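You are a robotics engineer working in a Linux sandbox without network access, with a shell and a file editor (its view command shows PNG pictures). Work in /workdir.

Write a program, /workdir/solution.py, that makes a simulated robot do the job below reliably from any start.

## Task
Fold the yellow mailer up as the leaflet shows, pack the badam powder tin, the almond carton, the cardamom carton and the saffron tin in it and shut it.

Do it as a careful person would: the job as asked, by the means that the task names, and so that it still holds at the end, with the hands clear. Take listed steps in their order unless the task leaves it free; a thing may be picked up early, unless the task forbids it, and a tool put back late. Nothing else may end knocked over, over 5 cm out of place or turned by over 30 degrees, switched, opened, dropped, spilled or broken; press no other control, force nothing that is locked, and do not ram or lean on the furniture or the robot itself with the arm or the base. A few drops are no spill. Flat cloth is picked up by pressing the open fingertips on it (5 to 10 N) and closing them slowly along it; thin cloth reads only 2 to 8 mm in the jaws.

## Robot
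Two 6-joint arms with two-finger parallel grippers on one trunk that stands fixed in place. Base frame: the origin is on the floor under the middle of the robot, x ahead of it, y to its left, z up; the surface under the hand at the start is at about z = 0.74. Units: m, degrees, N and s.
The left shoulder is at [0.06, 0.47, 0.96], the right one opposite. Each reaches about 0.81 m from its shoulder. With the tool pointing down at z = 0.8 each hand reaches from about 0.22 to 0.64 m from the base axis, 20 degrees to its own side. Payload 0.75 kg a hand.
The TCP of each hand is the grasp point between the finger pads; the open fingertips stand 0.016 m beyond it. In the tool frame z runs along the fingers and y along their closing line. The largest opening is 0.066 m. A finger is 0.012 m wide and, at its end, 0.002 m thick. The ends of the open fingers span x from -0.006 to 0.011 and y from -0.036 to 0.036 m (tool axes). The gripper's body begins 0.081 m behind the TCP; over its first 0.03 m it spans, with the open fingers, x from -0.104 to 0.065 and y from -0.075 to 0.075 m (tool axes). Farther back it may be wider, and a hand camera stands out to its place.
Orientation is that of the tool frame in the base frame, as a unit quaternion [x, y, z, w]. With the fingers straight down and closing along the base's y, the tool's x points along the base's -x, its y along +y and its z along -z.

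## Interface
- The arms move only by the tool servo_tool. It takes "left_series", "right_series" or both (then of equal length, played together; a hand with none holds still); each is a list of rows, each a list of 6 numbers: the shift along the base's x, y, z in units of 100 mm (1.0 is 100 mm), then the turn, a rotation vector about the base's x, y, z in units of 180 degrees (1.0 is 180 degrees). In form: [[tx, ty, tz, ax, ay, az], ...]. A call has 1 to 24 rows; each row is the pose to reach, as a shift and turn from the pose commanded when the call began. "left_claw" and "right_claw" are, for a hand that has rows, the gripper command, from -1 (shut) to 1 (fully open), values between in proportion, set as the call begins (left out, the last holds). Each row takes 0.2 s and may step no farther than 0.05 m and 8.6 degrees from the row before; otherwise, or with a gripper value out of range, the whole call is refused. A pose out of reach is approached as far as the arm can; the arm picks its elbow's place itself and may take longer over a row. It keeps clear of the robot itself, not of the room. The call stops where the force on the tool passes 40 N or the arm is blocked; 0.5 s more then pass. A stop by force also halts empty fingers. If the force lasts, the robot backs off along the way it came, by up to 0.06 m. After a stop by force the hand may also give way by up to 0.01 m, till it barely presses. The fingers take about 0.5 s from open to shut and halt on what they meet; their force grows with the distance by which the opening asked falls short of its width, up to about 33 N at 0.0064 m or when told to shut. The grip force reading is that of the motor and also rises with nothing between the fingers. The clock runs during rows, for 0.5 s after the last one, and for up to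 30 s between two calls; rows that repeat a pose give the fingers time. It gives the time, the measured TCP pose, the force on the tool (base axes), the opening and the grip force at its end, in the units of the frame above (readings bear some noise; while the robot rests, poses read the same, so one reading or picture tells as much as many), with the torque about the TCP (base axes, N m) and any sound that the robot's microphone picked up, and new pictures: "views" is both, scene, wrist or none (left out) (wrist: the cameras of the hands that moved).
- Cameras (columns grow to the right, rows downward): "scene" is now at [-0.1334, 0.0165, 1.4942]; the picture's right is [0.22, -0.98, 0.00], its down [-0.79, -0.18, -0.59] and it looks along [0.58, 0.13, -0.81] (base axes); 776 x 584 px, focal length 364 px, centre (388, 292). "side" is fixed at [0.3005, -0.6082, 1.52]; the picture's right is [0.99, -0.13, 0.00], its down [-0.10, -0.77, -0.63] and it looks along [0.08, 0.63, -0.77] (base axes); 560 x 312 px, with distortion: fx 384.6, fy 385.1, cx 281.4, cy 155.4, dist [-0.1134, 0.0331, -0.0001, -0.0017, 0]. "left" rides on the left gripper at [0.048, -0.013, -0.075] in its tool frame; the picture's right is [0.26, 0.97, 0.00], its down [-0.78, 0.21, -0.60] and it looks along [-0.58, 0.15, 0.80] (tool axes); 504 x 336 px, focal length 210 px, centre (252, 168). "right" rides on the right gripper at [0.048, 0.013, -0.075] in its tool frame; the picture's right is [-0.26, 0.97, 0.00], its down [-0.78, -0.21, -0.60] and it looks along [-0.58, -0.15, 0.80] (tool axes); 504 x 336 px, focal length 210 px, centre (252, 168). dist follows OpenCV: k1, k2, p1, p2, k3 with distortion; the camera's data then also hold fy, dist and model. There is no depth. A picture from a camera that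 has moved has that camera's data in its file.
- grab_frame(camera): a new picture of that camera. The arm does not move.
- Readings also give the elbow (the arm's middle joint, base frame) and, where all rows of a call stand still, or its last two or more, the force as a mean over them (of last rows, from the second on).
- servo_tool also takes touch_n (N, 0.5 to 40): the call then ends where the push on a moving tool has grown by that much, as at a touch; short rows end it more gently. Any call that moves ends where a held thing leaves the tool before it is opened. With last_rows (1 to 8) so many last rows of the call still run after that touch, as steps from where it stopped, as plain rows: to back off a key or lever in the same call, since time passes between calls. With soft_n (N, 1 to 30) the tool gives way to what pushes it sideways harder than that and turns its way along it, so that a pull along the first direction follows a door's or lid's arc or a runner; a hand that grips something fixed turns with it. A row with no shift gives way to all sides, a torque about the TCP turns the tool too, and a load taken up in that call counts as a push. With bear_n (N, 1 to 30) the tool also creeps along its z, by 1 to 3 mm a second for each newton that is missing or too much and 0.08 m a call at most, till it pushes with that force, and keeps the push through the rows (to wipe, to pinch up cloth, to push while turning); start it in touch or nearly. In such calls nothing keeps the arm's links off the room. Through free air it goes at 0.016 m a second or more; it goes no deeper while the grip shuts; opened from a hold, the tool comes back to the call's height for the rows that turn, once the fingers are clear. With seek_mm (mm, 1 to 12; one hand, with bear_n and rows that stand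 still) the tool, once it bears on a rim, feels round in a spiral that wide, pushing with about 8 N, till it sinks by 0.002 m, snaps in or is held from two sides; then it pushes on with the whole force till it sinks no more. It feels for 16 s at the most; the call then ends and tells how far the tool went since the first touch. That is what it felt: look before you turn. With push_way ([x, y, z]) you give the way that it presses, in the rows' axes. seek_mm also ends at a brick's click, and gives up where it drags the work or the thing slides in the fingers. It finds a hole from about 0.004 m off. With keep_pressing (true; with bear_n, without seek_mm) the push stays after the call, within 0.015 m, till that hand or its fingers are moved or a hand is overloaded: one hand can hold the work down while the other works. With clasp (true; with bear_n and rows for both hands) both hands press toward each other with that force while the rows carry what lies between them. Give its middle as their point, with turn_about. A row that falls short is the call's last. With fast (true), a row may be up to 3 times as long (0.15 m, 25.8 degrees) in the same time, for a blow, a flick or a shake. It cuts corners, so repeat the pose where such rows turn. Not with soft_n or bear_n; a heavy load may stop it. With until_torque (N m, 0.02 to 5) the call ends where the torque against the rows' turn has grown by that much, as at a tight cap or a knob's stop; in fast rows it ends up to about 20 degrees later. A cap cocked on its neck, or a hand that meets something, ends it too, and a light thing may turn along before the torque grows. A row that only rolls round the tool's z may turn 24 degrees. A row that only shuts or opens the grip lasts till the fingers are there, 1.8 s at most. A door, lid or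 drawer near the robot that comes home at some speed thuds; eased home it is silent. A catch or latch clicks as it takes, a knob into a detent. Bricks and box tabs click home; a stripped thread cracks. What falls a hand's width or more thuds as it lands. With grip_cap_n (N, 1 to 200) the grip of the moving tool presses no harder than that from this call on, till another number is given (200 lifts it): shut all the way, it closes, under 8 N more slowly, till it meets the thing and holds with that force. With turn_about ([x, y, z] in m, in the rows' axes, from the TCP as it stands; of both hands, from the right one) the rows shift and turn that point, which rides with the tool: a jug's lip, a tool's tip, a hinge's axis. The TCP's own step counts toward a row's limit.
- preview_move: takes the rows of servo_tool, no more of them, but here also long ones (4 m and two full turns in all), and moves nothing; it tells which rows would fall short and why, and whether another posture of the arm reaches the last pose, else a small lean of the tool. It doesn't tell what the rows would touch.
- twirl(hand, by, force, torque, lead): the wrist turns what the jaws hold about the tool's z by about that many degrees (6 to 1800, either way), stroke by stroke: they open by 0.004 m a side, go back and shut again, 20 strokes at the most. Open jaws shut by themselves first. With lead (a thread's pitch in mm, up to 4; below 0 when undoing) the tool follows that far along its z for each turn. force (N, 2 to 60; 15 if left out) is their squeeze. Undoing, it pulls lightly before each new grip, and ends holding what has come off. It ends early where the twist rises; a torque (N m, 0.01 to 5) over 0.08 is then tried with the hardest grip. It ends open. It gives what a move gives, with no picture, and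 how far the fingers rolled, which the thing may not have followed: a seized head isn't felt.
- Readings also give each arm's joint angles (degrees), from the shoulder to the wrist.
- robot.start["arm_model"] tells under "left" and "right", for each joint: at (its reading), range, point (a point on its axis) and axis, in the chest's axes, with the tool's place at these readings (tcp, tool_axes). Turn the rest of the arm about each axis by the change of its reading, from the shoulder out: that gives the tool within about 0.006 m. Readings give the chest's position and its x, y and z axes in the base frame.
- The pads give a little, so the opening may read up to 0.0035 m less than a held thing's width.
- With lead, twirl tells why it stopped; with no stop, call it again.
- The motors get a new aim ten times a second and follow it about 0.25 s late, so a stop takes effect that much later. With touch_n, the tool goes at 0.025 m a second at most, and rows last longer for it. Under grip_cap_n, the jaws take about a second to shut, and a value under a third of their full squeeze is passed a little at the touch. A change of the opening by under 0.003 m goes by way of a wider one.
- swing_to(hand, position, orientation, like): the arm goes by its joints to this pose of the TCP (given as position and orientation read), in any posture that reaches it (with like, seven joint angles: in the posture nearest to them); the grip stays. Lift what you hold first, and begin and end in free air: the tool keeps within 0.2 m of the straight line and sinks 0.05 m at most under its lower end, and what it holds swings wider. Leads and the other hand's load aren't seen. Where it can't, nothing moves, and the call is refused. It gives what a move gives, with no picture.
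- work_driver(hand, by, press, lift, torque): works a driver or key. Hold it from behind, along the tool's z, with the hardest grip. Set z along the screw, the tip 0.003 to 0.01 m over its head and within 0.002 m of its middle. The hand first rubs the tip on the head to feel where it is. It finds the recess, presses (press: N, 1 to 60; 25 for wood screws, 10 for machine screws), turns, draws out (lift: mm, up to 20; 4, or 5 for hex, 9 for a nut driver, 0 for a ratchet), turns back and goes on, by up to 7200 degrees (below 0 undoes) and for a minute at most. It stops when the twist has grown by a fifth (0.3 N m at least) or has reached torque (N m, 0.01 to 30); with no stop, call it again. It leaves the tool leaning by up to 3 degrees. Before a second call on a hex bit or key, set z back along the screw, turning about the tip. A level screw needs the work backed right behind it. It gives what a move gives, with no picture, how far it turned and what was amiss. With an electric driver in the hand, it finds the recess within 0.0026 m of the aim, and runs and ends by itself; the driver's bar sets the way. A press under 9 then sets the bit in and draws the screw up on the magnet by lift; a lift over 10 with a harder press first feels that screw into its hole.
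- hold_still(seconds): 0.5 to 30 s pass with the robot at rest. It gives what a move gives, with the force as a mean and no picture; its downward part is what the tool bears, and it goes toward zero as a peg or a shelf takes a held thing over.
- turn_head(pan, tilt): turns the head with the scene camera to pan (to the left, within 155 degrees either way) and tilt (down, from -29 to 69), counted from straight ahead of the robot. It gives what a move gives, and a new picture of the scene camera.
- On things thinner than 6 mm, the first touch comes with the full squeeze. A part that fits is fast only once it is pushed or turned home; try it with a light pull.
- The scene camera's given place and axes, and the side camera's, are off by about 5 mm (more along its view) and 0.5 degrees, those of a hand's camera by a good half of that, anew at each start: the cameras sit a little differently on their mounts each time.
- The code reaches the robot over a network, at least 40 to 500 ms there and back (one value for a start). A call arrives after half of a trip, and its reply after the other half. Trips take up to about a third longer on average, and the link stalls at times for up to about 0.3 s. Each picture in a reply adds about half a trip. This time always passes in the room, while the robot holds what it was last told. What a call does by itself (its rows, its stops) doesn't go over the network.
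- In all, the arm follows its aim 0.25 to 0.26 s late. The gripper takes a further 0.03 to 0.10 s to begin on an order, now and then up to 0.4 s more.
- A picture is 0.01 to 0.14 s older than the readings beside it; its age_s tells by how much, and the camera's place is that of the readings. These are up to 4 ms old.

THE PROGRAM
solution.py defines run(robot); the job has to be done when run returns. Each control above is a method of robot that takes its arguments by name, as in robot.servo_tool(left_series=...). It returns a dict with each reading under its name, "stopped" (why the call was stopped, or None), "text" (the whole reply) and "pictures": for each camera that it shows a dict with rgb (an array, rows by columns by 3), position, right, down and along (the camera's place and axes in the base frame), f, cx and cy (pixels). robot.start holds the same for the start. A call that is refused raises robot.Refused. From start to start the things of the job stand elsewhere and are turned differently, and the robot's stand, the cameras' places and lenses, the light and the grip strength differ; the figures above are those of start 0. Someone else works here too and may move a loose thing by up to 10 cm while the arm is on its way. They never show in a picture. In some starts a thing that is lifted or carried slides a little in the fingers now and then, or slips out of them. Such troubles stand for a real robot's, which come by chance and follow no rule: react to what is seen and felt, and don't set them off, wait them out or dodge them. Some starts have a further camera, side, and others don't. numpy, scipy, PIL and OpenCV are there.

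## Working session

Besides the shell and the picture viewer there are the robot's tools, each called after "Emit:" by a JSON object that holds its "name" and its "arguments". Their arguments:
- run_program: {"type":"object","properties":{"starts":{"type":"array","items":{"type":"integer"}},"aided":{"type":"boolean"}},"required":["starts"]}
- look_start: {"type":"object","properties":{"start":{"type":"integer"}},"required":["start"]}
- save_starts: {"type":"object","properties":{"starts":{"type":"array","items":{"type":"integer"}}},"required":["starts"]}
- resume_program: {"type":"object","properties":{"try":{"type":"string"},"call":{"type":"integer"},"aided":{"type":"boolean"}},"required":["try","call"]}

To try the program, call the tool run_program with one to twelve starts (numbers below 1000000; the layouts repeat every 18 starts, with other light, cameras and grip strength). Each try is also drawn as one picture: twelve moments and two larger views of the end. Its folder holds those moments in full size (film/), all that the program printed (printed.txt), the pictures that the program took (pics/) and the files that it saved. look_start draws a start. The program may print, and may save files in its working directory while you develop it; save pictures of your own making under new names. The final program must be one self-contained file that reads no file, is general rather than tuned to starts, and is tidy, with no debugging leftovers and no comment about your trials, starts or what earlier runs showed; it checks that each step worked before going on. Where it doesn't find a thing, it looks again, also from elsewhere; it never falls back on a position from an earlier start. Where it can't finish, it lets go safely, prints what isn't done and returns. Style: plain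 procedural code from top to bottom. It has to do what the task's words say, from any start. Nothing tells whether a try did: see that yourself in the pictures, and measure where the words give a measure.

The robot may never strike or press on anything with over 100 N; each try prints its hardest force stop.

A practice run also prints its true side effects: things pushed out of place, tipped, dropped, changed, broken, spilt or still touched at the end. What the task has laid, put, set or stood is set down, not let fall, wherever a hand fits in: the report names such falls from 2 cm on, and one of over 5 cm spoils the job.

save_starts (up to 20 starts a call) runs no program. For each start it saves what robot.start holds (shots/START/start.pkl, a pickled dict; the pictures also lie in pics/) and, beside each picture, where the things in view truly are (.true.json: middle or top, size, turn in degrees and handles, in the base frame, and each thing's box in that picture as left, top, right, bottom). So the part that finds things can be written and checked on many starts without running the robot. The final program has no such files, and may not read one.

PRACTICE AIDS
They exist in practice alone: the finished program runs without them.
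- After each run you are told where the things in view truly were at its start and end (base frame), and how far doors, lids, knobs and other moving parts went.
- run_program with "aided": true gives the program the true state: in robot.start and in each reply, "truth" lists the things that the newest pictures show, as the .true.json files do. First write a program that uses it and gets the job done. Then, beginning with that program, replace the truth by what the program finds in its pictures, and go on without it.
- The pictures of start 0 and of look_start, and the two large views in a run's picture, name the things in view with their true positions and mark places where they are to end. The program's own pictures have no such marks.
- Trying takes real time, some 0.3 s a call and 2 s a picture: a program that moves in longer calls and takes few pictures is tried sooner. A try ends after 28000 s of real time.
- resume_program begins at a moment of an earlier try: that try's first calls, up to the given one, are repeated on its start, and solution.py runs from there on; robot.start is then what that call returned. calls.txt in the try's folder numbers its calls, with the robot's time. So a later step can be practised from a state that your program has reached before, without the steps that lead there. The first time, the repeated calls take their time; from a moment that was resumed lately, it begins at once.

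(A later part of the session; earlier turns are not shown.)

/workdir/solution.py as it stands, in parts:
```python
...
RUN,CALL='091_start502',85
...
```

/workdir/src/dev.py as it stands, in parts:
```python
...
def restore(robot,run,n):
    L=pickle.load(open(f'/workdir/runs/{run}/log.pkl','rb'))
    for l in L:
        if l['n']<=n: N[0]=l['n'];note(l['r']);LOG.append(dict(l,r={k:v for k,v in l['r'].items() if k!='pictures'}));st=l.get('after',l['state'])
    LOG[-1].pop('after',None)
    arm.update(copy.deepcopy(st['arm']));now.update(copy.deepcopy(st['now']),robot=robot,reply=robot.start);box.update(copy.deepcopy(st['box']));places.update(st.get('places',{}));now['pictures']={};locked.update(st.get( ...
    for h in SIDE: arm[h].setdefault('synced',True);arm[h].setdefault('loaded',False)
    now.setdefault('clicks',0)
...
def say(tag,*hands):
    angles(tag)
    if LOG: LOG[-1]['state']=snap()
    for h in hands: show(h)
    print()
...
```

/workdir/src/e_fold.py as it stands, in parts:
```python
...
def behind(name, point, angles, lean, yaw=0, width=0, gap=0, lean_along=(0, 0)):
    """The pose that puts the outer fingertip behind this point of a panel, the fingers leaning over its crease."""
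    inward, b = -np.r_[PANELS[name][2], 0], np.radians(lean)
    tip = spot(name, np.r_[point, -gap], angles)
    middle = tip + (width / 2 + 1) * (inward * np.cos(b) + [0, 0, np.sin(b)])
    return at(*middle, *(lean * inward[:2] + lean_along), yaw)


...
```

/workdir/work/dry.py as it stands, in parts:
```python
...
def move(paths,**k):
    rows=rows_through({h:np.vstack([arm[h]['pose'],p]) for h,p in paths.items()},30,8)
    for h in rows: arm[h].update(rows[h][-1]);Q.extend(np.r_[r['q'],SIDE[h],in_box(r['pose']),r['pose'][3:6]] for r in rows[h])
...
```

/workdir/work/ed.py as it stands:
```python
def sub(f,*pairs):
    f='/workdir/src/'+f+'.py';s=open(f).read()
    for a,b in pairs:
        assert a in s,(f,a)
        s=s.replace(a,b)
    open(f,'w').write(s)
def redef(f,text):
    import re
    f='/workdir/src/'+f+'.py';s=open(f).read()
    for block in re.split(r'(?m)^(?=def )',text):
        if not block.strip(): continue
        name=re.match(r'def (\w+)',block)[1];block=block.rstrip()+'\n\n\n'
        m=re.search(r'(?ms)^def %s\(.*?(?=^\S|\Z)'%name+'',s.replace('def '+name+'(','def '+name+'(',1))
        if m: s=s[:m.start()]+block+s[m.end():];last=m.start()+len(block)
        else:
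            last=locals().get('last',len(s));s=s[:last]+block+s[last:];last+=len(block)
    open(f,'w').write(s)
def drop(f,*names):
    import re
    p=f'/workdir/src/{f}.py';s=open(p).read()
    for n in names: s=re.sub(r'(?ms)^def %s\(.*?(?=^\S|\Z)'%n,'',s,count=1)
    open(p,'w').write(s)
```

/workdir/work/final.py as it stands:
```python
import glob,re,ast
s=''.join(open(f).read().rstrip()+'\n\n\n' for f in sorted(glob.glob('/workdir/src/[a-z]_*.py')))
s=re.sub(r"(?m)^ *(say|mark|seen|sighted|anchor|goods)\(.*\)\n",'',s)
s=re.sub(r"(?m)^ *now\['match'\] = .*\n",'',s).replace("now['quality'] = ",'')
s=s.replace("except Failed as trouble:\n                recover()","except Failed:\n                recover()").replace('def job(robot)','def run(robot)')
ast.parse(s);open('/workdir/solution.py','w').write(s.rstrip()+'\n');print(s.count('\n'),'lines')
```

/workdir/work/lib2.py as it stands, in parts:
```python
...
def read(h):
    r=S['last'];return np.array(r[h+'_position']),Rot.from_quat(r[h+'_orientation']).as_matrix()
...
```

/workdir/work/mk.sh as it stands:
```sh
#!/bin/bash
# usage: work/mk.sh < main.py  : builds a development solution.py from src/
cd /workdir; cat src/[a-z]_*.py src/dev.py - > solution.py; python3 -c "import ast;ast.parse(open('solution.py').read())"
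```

```bash
cd /workdir && ls src* work | head -100 && grep -n "154" -r src*/ | head
```

```text
src:
a_arm.py
b_card.py
c_see.py
d_goods.py
dev.py
e_fold.py
g_lid.py
h_job.py

work:
L.py
S.py
a.png
b.png
blank.png
calib.pkl
calibx.pkl
chk.py
cu.py
curl_main.py
dry.py
drypack.py
e.py
ed.py
ends.py
errors.npy
film.py
final.py
fit1.py
fit2.py
fit3.py
fit4.py
fit5.py
fit6.py
fit7.py
fit8.py
fit9.py
full.sh
fw.py
geo.py
inside.py
kin.py
lg.py
lib0.py
lib1.py
lib2.py
looks.py
m.py
mk.sh
mont.py
moved.py
o.sh
pic.py
plan.py
plate.py
q.py
sag.pkl
sag.py
sag2.py
sag3.py
seq.py
sheet.py
sheet0.png
sheet1.png
sl.py
sum.py
sweep.py
t.py
t1.py
t2.py
t3.py
tabs.py
tl.py
v.py
vis0.py
src/e_fold.py:143:    move({'left': [pushing(angle) for angle in np.linspace(90, 154, 6)]}, step=3)
src/e_fold.py:146:    move({'left': [pushing(angle) for angle in np.linspace(154, 85, 6)]}, step=10)
```

```bash
cd /workdir && sed -n 95,165p src/e_fold.py; cat work/fw.py
```

```text
    move(path((9, 50), (9, 8)), grip={hand: 48})
    move(path((7, 2), (-12, 2), (-17, 26)), step=3)


def ear_edge(hand, end):
    return 96 * PANELS[end + ' wall'][2][0], 166.2 * SIDE[hand]


def curl_ear(hand, end):
    other = OTHER[hand]
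    press({other: on(other, ear_edge(hand, end)[0], 50, CARD, 0, -20, -90)})
    curl(hand, f'{hand} {end} ear', ear_edge(hand, end))
    rise(SIDE, 90)


def swing_by_ear(hand, end, holder, slant, steps):
    """Swing the front or back wall up by its ear, through steps of the wall's and the ear's angle."""
    wall, ear = f'{end} wall', f'{hand} {end} ear'

    def by_ear(angle, bend):
        return holding(ear, np.multiply(ear_edge(hand, end), [1.04, 0.85]), {wall: angle, ear: bend}, slant, angle)

    press({OTHER[hand]: at(*holder)})
    slip_under(hand, ear, ear_edge(hand, end))
    move({hand: by_ear(0, 42)}, step=4)
    pinch({hand: by_ear(0, 42)}, ear)
    move({hand: [by_ear(*step) for step in steps]}, step=4, swing=3, dwell=10)
    say('swung', hand)
    let_go(hand, 80)
    rise(SIDE, 100)


def fold_front_wall():
    """Push the front wall far over with a fingertip while the other hand holds the base down."""
    wall = 'front wall'

    def pushing(angle, gap=0):
        lean, sideways = np.interp(angle, [25, 45, 110], [25, 30, 15]), np.interp(angle, [30, 90], [0, -20])
        return behind(wall, (np.interp(angle, [60, 90], [-117, -122]), 35), {wall: angle}, lean, -90, 24, gap, (0, sideways))

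    press({'right': at(40, -20, 5, 3, 33, 90)}, 12)
    under = [behind(wall, (u, 35), {}, 22, -90, 24, -height) for u, height in ((-134, 70), (-134, 25), (-130, 4), (-119, 5))]
    move({'left': under[:2]}, grip={'left': 24})
    move({'left': under[2:]}, step=3)
    say('under', 'left')
    move({'left': [pushing(angle) for angle in np.linspace(25, 90, 5)]}, step=5, grip={'left': 24})
    say('90', 'left')
    move({'left': [pushing(angle) for angle in np.linspace(90, 154, 6)]}, step=3)
    say('over', 'left')
    ask('hold_still', seconds=10)
    move({'left': [pushing(angle) for angle in np.linspace(154, 85, 6)]}, step=10)
    rise(SIDE, 100)
    say('front')


def fold_back_wall():
    """Lead the back wall far over by the lid's wing while the other hand holds the side flap down."""
    wing = 'right lid wing'

    def by_wing(angle):
        bend = np.interp(angle, [90, 140], [0, -9])
        return holding(wing, (222, -128), {'back wall': angle, 'lid': bend, wing: bend}, 15, angle - 180)

    first = box['back wall']
    press({'left': at(-30, 195, 5, 0, -35, -90)})
    move({'right': [drawn_back(by_wing(first), 55) + 10 * UP, drawn_back(by_wing(first), 45)]}, grip={'right': 50})
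    pinch({'right': by_wing(first)}, wing)
    move({'right': [by_wing(angle) for angle in np.linspace(first, 159, 16)]}, step=10, swing=4)
    say('over', 'right')
    ask('hold_still', seconds=20)
def main(robot):
    restore(robot,RUN,CALL)
    wall='front wall'
    def pushing(angle, gap=0):
        lean, sideways = np.interp(angle, [25, 45, 110], [25, 30, 15]), np.interp(angle, [30, 90], [0, -20])
        return behind(wall, (np.interp(angle, [60, 90], [-117, -122]), 35), {wall: angle}, lean, -90, 24, gap, (0, sideways))
    for a in (100,108,116,124,132,140,147,154):
        move({'left':pushing(a)},step=1.2,views='wrist');say(a,'left','right')
```

```bash
cd /workdir && cat src/a_arm.py
```

```text
"""Fold the yellow mailer, pack the four goods in it and shut it.

Lengths are in mm, angles in degrees and forces in N. Creases spring back, so each one is folded past its
final angle and held there. Every step is checked with the cameras and repeated if it has not worked.
"""
import re
from contextlib import suppress
from itertools import product

import cv2
import numpy as np
from scipy.optimize import least_squares
from scipy.spatial.transform import Rotation

SIDE = {'left': 1, 'right': -1}
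OTHER = {'left': 'right', 'right': 'left'}
TABLE = 740.0
UPPER_ARM, FOREARM, HAND = np.array([59.6, 0, 300]), 300.0, 199.8
JOINT_STIFFNESS = np.array([130, 125, 200, 60, 60, 20])
SAG = np.array([[0, 0.0032, 0, 0, 0, 0], [0, 0.00267, 0.00137, 0, 0, 0], [0, 0.184, 0.094, 0.49, 0.27, 0]])
TIP = np.array([2.5, 0, 16])
UP, PUSH = np.eye(7)[[2, 6]]
DOWN = np.diag([-1.0, 1, -1])
arm = {'left': {}, 'right': {}}
now = {}


class Failed(Exception):
    pass


# Moving the arms

def turn(vector):
    return cv2.Rodrigues(np.radians(np.asarray(vector, float)))[0]


def rx(a):
    return turn([a, 0, 0])


def ry(a):
    return turn([0, a, 0])


def rz(a):
    return turn([0, 0, a])


def turn_vector(R):
    return np.degrees(Rotation.from_matrix(R).as_rotvec())


def wrapped(angle, period=360):
    return (angle + period / 2) % period - period / 2


def forward(hand, q):
    """TCP place and axes at the six joint angles, with each joint's point and axis."""
    s = SIDE[hand]
    shoulder = np.array([60, 470 * s, 960])
    R0 = rz(-s * q[0])
    R1 = R0 @ ry(q[1])
    R2 = R1 @ ry(q[2] - 90)
    R3 = R2 @ rx(-s * q[3])
    R = R3 @ ry(q[4]) @ rx(-s * q[5]) @ ry(90)
    elbow = shoulder + R1 @ UPPER_ARM
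    wrist = elbow + FOREARM * R2[:, 0]
    points = np.array([shoulder, shoulder, elbow, wrist, wrist, wrist])
    axes = np.array([[0, 0, -s], R0[:, 1], R0[:, 1], -s * R2[:, 0], R3[:, 1], -s * R[:, 2]])
    return wrist + HAND * R[:, 2], R, points, axes


def inverse(hand, p, R):
    """Joint angles for a TCP pose, or None beyond the arm's reach."""
    s = SIDE[hand]
    w = p - HAND * R[:, 2] - [60, 470 * s, 960]
    d, upper = np.linalg.norm(w), np.linalg.norm(UPPER_ARM)
    if d > upper + FOREARM - 1:
        return None
    heading = np.degrees(np.arctan2(w[1], w[0]))
    rise = np.degrees(np.arcsin(w[2] / d))
    a = np.degrees(np.arccos((upper ** 2 + d * d - FOREARM ** 2) / (2 * upper * d)))
    b = np.degrees(np.arccos((FOREARM ** 2 + d * d - upper ** 2) / (2 * FOREARM * d)))
    lift = 90 - rise - a - np.degrees(np.arctan2(UPPER_ARM[0], UPPER_ARM[2]))
    rest = (rz(heading) @ ry(b - rise)).T @ R @ ry(-90)
    roll, pitch, spin = Rotation.from_matrix(rest).as_euler('XYX', degrees=True)
    return np.array([-s * heading, lift, 90 + b - rise - lift, -s * roll, pitch, -s * spin])


def sag_and_friction(hand, q, push=0):
    """Degrees by which each joint gives under the arm's weight and a downward push, and by which it sticks."""
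    p, R, points, axes = forward(hand, q)
    levers = np.array([points[2] - points[1], points[3] - points[2], R[:, 2]])
    sag = (np.cross(levers, [0, 0, -1]) @ axes.T * SAG).sum(0)
    give = np.degrees(np.cross(axes, p + R @ TIP - points)[:, 2] / 1000 * push / JOINT_STIFFNESS)
    return sag + give, [0.15, 0.36, 0.37, 0.07, 0.19, 0.17] + np.array([0, 0.55, 0.1, 0.45, 0, 0]) * abs(sag)


def true_tool(hand, q, errors=None):
    """Where the TCP really is at these joint readings."""
    errors = arm[hand]['errors'] if errors is None else errors
    p, R = forward(hand, q + errors[:6])[:2]
    return p + errors[6:9], R


def body_margin(hand):
    """How much nearer to its own body the robot takes a hand to be than it is."""
    return max(arm[hand]['errors'][6], 0)


def axes_of(pose):
    """A pose is the fingertips' x, y, z, the lean of the fingers along x and y, the yaw and the downward push."""
    return turn([pose[4], -pose[3], 0]) @ rz(pose[5]) @ DOWN


def joints_for(hand, pose):
    R, errors = axes_of(pose), arm[hand]['errors']
    q = inverse(hand, pose[:3] - R @ TIP - errors[6:9], R)
    if q is None:
        return None
    q = q - errors[:6]
    return q if max(abs(q[3]), abs(q[5])) < 173 and 3 < q[4] < 125 and q[1] < 70 else None


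def read_joints(hand):
    reply = now['reply']
    R = Rotation.from_quat(reply[hand + '_orientation']).as_matrix()
    q = np.delete(reply[hand + '_joint angles'], 2)
    fine = inverse(hand, 1000 * np.array(reply[hand + '_position']), R)
    return fine if fine is not None and abs(fine - q).max() < 0.5 else q


def pose_of(tip, R, near_yaw):
    z = R[:, 2]
    lean = z[:2] / max(np.hypot(*z[:2]), 1e-9) * np.degrees(np.arccos(min(-z[2], 1)))
    level = turn([lean[1], -lean[0], 0]).T @ R @ DOWN
    return np.r_[tip, lean, near_yaw + wrapped(np.degrees(np.arctan2(level[1, 0], level[0, 0])) - near_yaw), 0]


def read_pose(hand):
    p, R = true_tool(hand, read_joints(hand))
    return pose_of(p + R @ TIP, R, arm[hand]['pose'][5])


def opening(hand):
    return 1000 * now['reply'][hand + '_gripper_width']


def holding_command(hand):
    """About what the robot commands to keep an arm where it stopped."""
    q = read_joints(hand)
    arm[hand]['synced'] = False
    return forward(hand, q - sag_and_friction(hand, q)[0])[:2]


def take_over(hand):
    """Carry on from where the arm is."""
    arm[hand].update(pose=read_pose(hand), q=read_joints(hand), sent=holding_command(hand))


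def sync(hand):
    """In free air, command an arm to where it is, so that the pose that rows count from is known again."""
    if not arm[hand]['synced']:
        reply, q = now['reply'], read_joints(hand)
        ask('swing_to', hand=hand, position=reply[hand + '_position'], orientation=reply[hand + '_orientation'],
            like=reply[hand + '_joint angles'])
        arm[hand].update(sent=forward(hand, q)[:2], synced=True)


def rows_through(paths, step, swing):
    """Commands that take the hands through their waypoints together, with sag and friction made up for."""
    rows = {hand: [] for hand in paths}
    for i in range(1, max(map(len, paths.values()))):
        legs = {hand: path[[min(i - 1, len(path) - 1), min(i, len(path) - 1)]] for hand, path in paths.items()}
        n = max(max(np.linalg.norm((b - a)[:3]) / step, np.linalg.norm((b - a)[3:]) / swing) for a, b in legs.values())
        for hand, (a, b) in legs.items():
            for pose in np.linspace(a, b, int(n) + 2)[1:]:
                q = joints_for(hand, pose)
                if q is None:
                    raise Failed(f'the {hand} hand cannot reach {pose.round()}')
                last = rows[hand][-1] if rows[hand] else arm[hand]
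                play = np.clip(last['play'] + (q - last['q']) / 0.15, -1, 1)
                sag, friction = sag_and_friction(hand, q, pose[6])
                rows[hand].append(dict(pose=pose, q=q, play=play, sent=forward(hand, q - sag + friction * play)[:2]))
                (p0, R0), (p1, R1) = last['sent'], rows[hand][-1]['sent']
                if np.linalg.norm(p1 - p0) > 49 or np.linalg.norm(turn_vector(R1 @ R0.T)) > 8.4:
                    return rows_through(paths, 0.8 * step, 0.8 * swing)
    return rows


def series(hand, rows):
    p0, R0 = arm[hand]['sent']
    return [np.r_[(row['sent'][0] - p0) / 100, turn_vector(row['sent'][1] @ R0.T) / 180].tolist() for row in rows]


def move(paths, step=30, swing=6, dwell=0, grip=None, squeeze=200, views=None):
    """Take the hands through their waypoints; grip maps a hand to its opening in mm."""
    rows = rows_through({hand: np.vstack([arm[hand]['pose'], path]) for hand, path in paths.items()}, step, swing)
    rows = {hand: mine + mine[-1:] * dwell for hand, mine in rows.items()}
    done, count = 0, len(next(iter(rows.values())))
    while done < count:
        end = min(done + 24, count)
        call = dict(views=views) if views and end == count else {}
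        for hand in rows:
            call[hand + '_series'] = series(hand, rows[hand][done:end])
            if grip and hand in grip:
                call.update({hand + '_claw': float(np.clip(grip[hand] / 33 - 1, -1, 1)), 'grip_cap_n': squeeze})
        reply = ask('servo_tool', **call)
        for hand in rows:
            arm[hand].update(rows[hand][end - 1])
        released = re.search(r'row (\d+).*left the tool', reply['stopped'] or '')
        if released:
            end = done + max(int(released[1]) - 2, 0)
            for hand in SIDE:
                rows.setdefault(hand, [{key: arm[hand][key] for key in ('pose', 'q', 'play', 'sent')}] * count)
                arm[hand]['sent'] = holding_command(hand)
        elif reply['stopped'] or any('out of reach' in key for key in reply):
            for hand in SIDE if reply['stopped'] else rows:
                take_over(hand)
            raise Failed(reply['stopped'] or 'a pose was out of reach')
        done = end


def ask(control, **arguments):
    try:
        reply = getattr(now['robot'], control)(**arguments)
    except now['robot'].Refused as refusal:
        raise Failed(str(refusal))
    if 'clock' in reply:
        now['reply'] = reply
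    now['pictures'].update(reply.get('pictures') or {})
    now['clicks'] += str(reply.get('heard')).count('click')
    return reply


def begin(robot):
    now.update({'robot': robot, 'reply': robot.start, 'clicks': 0, 'pictures': {}, 'gains': {}, 'head error': np.zeros(6)})
    for hand in SIDE:
        arm[hand].update(errors=np.zeros(15), play=np.zeros(6), pose=np.zeros(7), loaded=False)
        take_over(hand)
        sync(hand)


def turned(hand, pose):
    """The hand's present pose, turned toward the yaw of the given one."""
    return np.r_[arm[hand]['pose'][:5], np.clip(pose[5], -150, 150), 0]


def press(poses, force=10):
    """Hold the card down with shut fingers."""
    move({hand: [turned(hand, pose), drawn_back(pose, 45) + 35 * UP, pose + 10 * UP] for hand, pose in poses.items()},
         grip=dict.fromkeys(poses, 0))
    move({hand: [pose, pose + force * PUSH] for hand, pose in poses.items()}, step=4, swing=2.5)


def rise(hands, height, **options):
    """Stop pushing and lift the hands to at least this height over the table."""
    poses = {hand: arm[hand]['pose'] * (1 - PUSH) for hand in hands}
    move({hand: [pose, pose + UP * max(TABLE + height - pose[2], 0)] for hand, pose in poses.items()}, **options)
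    for hand in hands:
        sync(hand)


def drawn_back(pose, distance):
    return pose - np.r_[distance * axes_of(pose)[:, 2], 0, 0, 0, 0]


def let_go(hand, distance=70, width=50):
    pose = arm[hand]['pose'] * (1 - PUSH)
    if arm[hand]['pose'][6]:
        move({hand: pose})
    move({hand: pose}, grip={hand: width})
    move({hand: drawn_back(pose, distance)})
```

```bash
cd /workdir && python3 - <<'E'
exec(open('work/ed.py').read())
sub('e_fold',("np.linspace(90, 154, 6)]}, step=3)","np.linspace(90, 154, 6)]}, step=1.2)"),
("def pushing(angle, gap=0):\n        lean, sideways","def pushing(angle):\n        lean, sideways"),
("{wall: angle}, lean, -90, 24, gap, (0, sideways))","{wall: angle}, lean, -90, 24, 0, (0, sideways))"))
E
grep -n "def behind" -A12 src/*.py
cat > work/fw2.py <<'E'
def main(robot):
    restore(robot,RUN,CALL)
    wall='front wall'
    def pushing(angle, gap=0):
        lean, sideways = np.interp(angle, [25, 45, 110], [25, 30, 15]), np.interp(angle, [30, 90], [0, -20])
        return behind(wall, (np.interp(angle, [60, 90], [-117, -122]), 35), {wall: angle}, lean, -90, 24, gap, (0, sideways))
    move({'left': [pushing(angle) for angle in np.linspace(90, 154, 6)]}, step=1.2,views='both');say('over','left','right')
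E
(echo "RUN,CALL='091_start511',97"; cat work/fw2.py) | work/mk.sh
```

```text
src/e_fold.py:3:def behind(name, point, angles, lean, yaw=0, width=0, gap=0, lean_along=(0, 0)):
src/e_fold.py-4-    """The pose that puts the outer fingertip behind this point of a panel, the fingers leaning over its crease."""
src/e_fold.py-5-    inward, b = -np.r_[PANELS[name][2], 0], np.radians(lean)
src/e_fold.py-6-    tip = spot(name, np.r_[point, -gap], angles)
src/e_fold.py-7-    middle = tip + (width / 2 + 1) * (inward * np.cos(b) + [0, 0, np.sin(b)])
src/e_fold.py-8-    return at(*middle, *(lean * inward[:2] + lean_along), yaw)
src/e_fold.py-9-
src/e_fold.py-10-
src/e_fold.py-11-def holding(name, point, angles, slant, near_yaw):
src/e_fold.py-12-    """The pose that pinches a panel at this point of the flat blank, the fingers aimed at its crease but for the slant."""
src/e_fold.py-13-    R = rz(box['yaw']) @ panel_frames(angles)[name][0]
src/e_fold.py-14-    z, y = R @ rz(slant) @ -np.r_[PANELS[name][2], 0], R[:, 2]
src/e_fold.py-15-    tip = at(*spot(name, np.r_[point, CARD / 2], angles))[:3]
```

Emit:
{"name": "resume_program", "arguments": {"try": "091_start511", "call": 97, "aided": true}}

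```text
start 511: the program ran to its end; ended at 287 s after 3 calls; force stops 0; side effects: gift box is still touched; gift box front is still touched; picture: runs/093_start511/film.png
truly, at the start (base frame, m): yellow mailer middle [0.313, -0.042, 0.741], turned -104.0 degrees; badam powder tin middle [0.368, 0.327, 0.753], turned 16.0 degrees; yellow mailer inside top [0.317, -0.043, 0.743], turned -104.0 degrees; almond carton middle [0.535, 0.247, 0.75], turned -34.0 degrees; cardamom carton middle [0.494, -0.319, 0.749], turned -54.0 degrees; saffron tin middle [0.28, -0.326, 0.748], turned 71.0 degrees; yellow mailer right outer wall middle [0.279, -0.177, 0.741], turned to 0.0 degrees (shut 90.0, open 0.0); yellow mailer right back ear middle [0.375, -0.196, 0.741], turned to 0.0 degrees (shut 90.0, open 0.0); yellow mailer right wall top middle [0.271, -0.211, 0.741], turned to 0.0 degrees (shut 90.0, open 0.0); yellow mailer left wall top middle [0.355, 0.128, 0.741], turned to 0.0 degrees (shut 90.0, open 0.0); yellow mailer left outer wall middle [0.347, 0.094, 0.741], turned to 0.0 degrees (shut 90.0, open 0.0); yellow mailer left inner wall middle [0.363, 0.161, 0.741], turned to 0.0 degrees (shut 90.0, open 0.0); yellow mailer back wall middle [0.408, -0.065, 0.741], turned to -0.0 degrees (shut 90.0, open 0.0); yellow mailer left front ear middle [0.252, 0.113, 0.741], turned to -0.0 degrees (shut 90.0, open 0.0); yellow mailer right inner wall middle [0.263, -0.245, 0.741], turned to 0.0 degrees (shut 90.0, open 0.0); yellow mailer right front ear middle [0.187, -0.149, 0.741], turned to -0.0 degrees (shut 90.0, open 0.0)
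truly, at the end (base frame, m): yellow mailer middle [0.441, 0.001, 0.741], turned -91.0 degrees; badam powder tin middle [0.368, 0.327, 0.753], turned 16.0 degrees; yellow mailer inside top [0.445, 0.001, 0.743], turned -91.0 degrees; almond carton middle [0.551, 0.27, 0.75], turned -45.0 degrees; cardamom carton middle [0.494, -0.319, 0.749], turned -54.0 degrees; saffron tin middle [0.28, -0.326, 0.748], turned 71.0 degrees; yellow mailer front wall middle [0.4, 0.001, 0.76], turned to 143.8 degrees (shut 90.0, open 0.0); yellow mailer back wall middle [0.531, 0.0, 0.763], turned to 42.0 degrees (shut 90.0, open 0.0); yellow mailer left front ear middle [0.394, 0.134, 0.768], turned to -20.7 degrees (shut 90.0, open 0.0); yellow mailer right back ear middle [0.526, -0.135, 0.764], turned to 4.6 degrees (shut 90.0, open 0.0); yellow mailer right outer wall middle [0.439, -0.139, 0.742], turned to 0.6 degrees (shut 90.0, open 0.0); yellow mailer left outer wall middle [0.443, 0.141, 0.741], turned to 0.0 degrees (shut 90.0, open 0.0); yellow mailer right front ear middle [0.391, -0.132, 0.767], turned to -19.4 degrees (shut 90.0, open 0.0); yellow mailer lid middle [0.603, -0.001, 0.827], turned to -0.5 degrees (shut 90.0, open 0.0); yellow mailer left back ear middle [0.532, 0.134, 0.762], turned to 0.0 degrees (shut 90.0, open 0.0); yellow mailer right wall top middle [0.438, -0.174, 0.742], turned to 0.8 degrees (shut 90.0, open 0.0)
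truly, parts that move: yellow mailer right outer wall turns from 90 (shut) to 0 (open) degrees: 0 at the start, 0 to 1.5 on the way, 0.6 at the end; yellow mailer right back ear turns from 90 (shut) to 0 (open) degrees: 0 at the start, -7.7 to 41.2 on the way, 4.6 at the end; yellow mailer right wall top turns from 90 (shut) to 0 (open) degrees: 0 at the start, 0 to 1.1 on the way, 0.8 at the end; yellow mailer left wall top turns from 90 (shut) to 0 (open) degrees: 0 at the start, 0 to 3.8 on the way, 3.8 at the end; yellow mailer left outer wall turns from 90 (shut) to 0 (open) degrees: 0 at the start, -4.8 to 0 on the way, 0 at the end; yellow mailer left inner wall turns from 90 (shut) to 0 (open) degrees: 0 at the start, 0 to 0 on the way, -0 at the end; yellow mailer back wall turns from 90 (shut) to 0 (open) degrees: -0 at the start, -0 to 101.3 on the way, 42 at the end; yellow mailer left front ear turns from 90 (shut) to 0 (open) degrees: -0 at the start, -20.7 to 43.9 on the way, -20.7 at the end
```

```bash
cd /workdir && python3 work/final.py && python3 -c "import solution" && wc -l solution.py && grep -n "say(\|truth\|open(\|pickle\|restore\|print(" solution.py; python3 -m pyflakes solution.py 2>&1 | head; cp -r src old/src_094; cp solution.py old/solution_094.py
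```

```text
1418 lines
1416 solution.py
1413:        print('The mailer is folded, packed and shut.')
1416:        print(f'Stopped: {trouble}. Not done:', ', '.join(name for name, step in steps))
python3.13: No module named pyflakes
```

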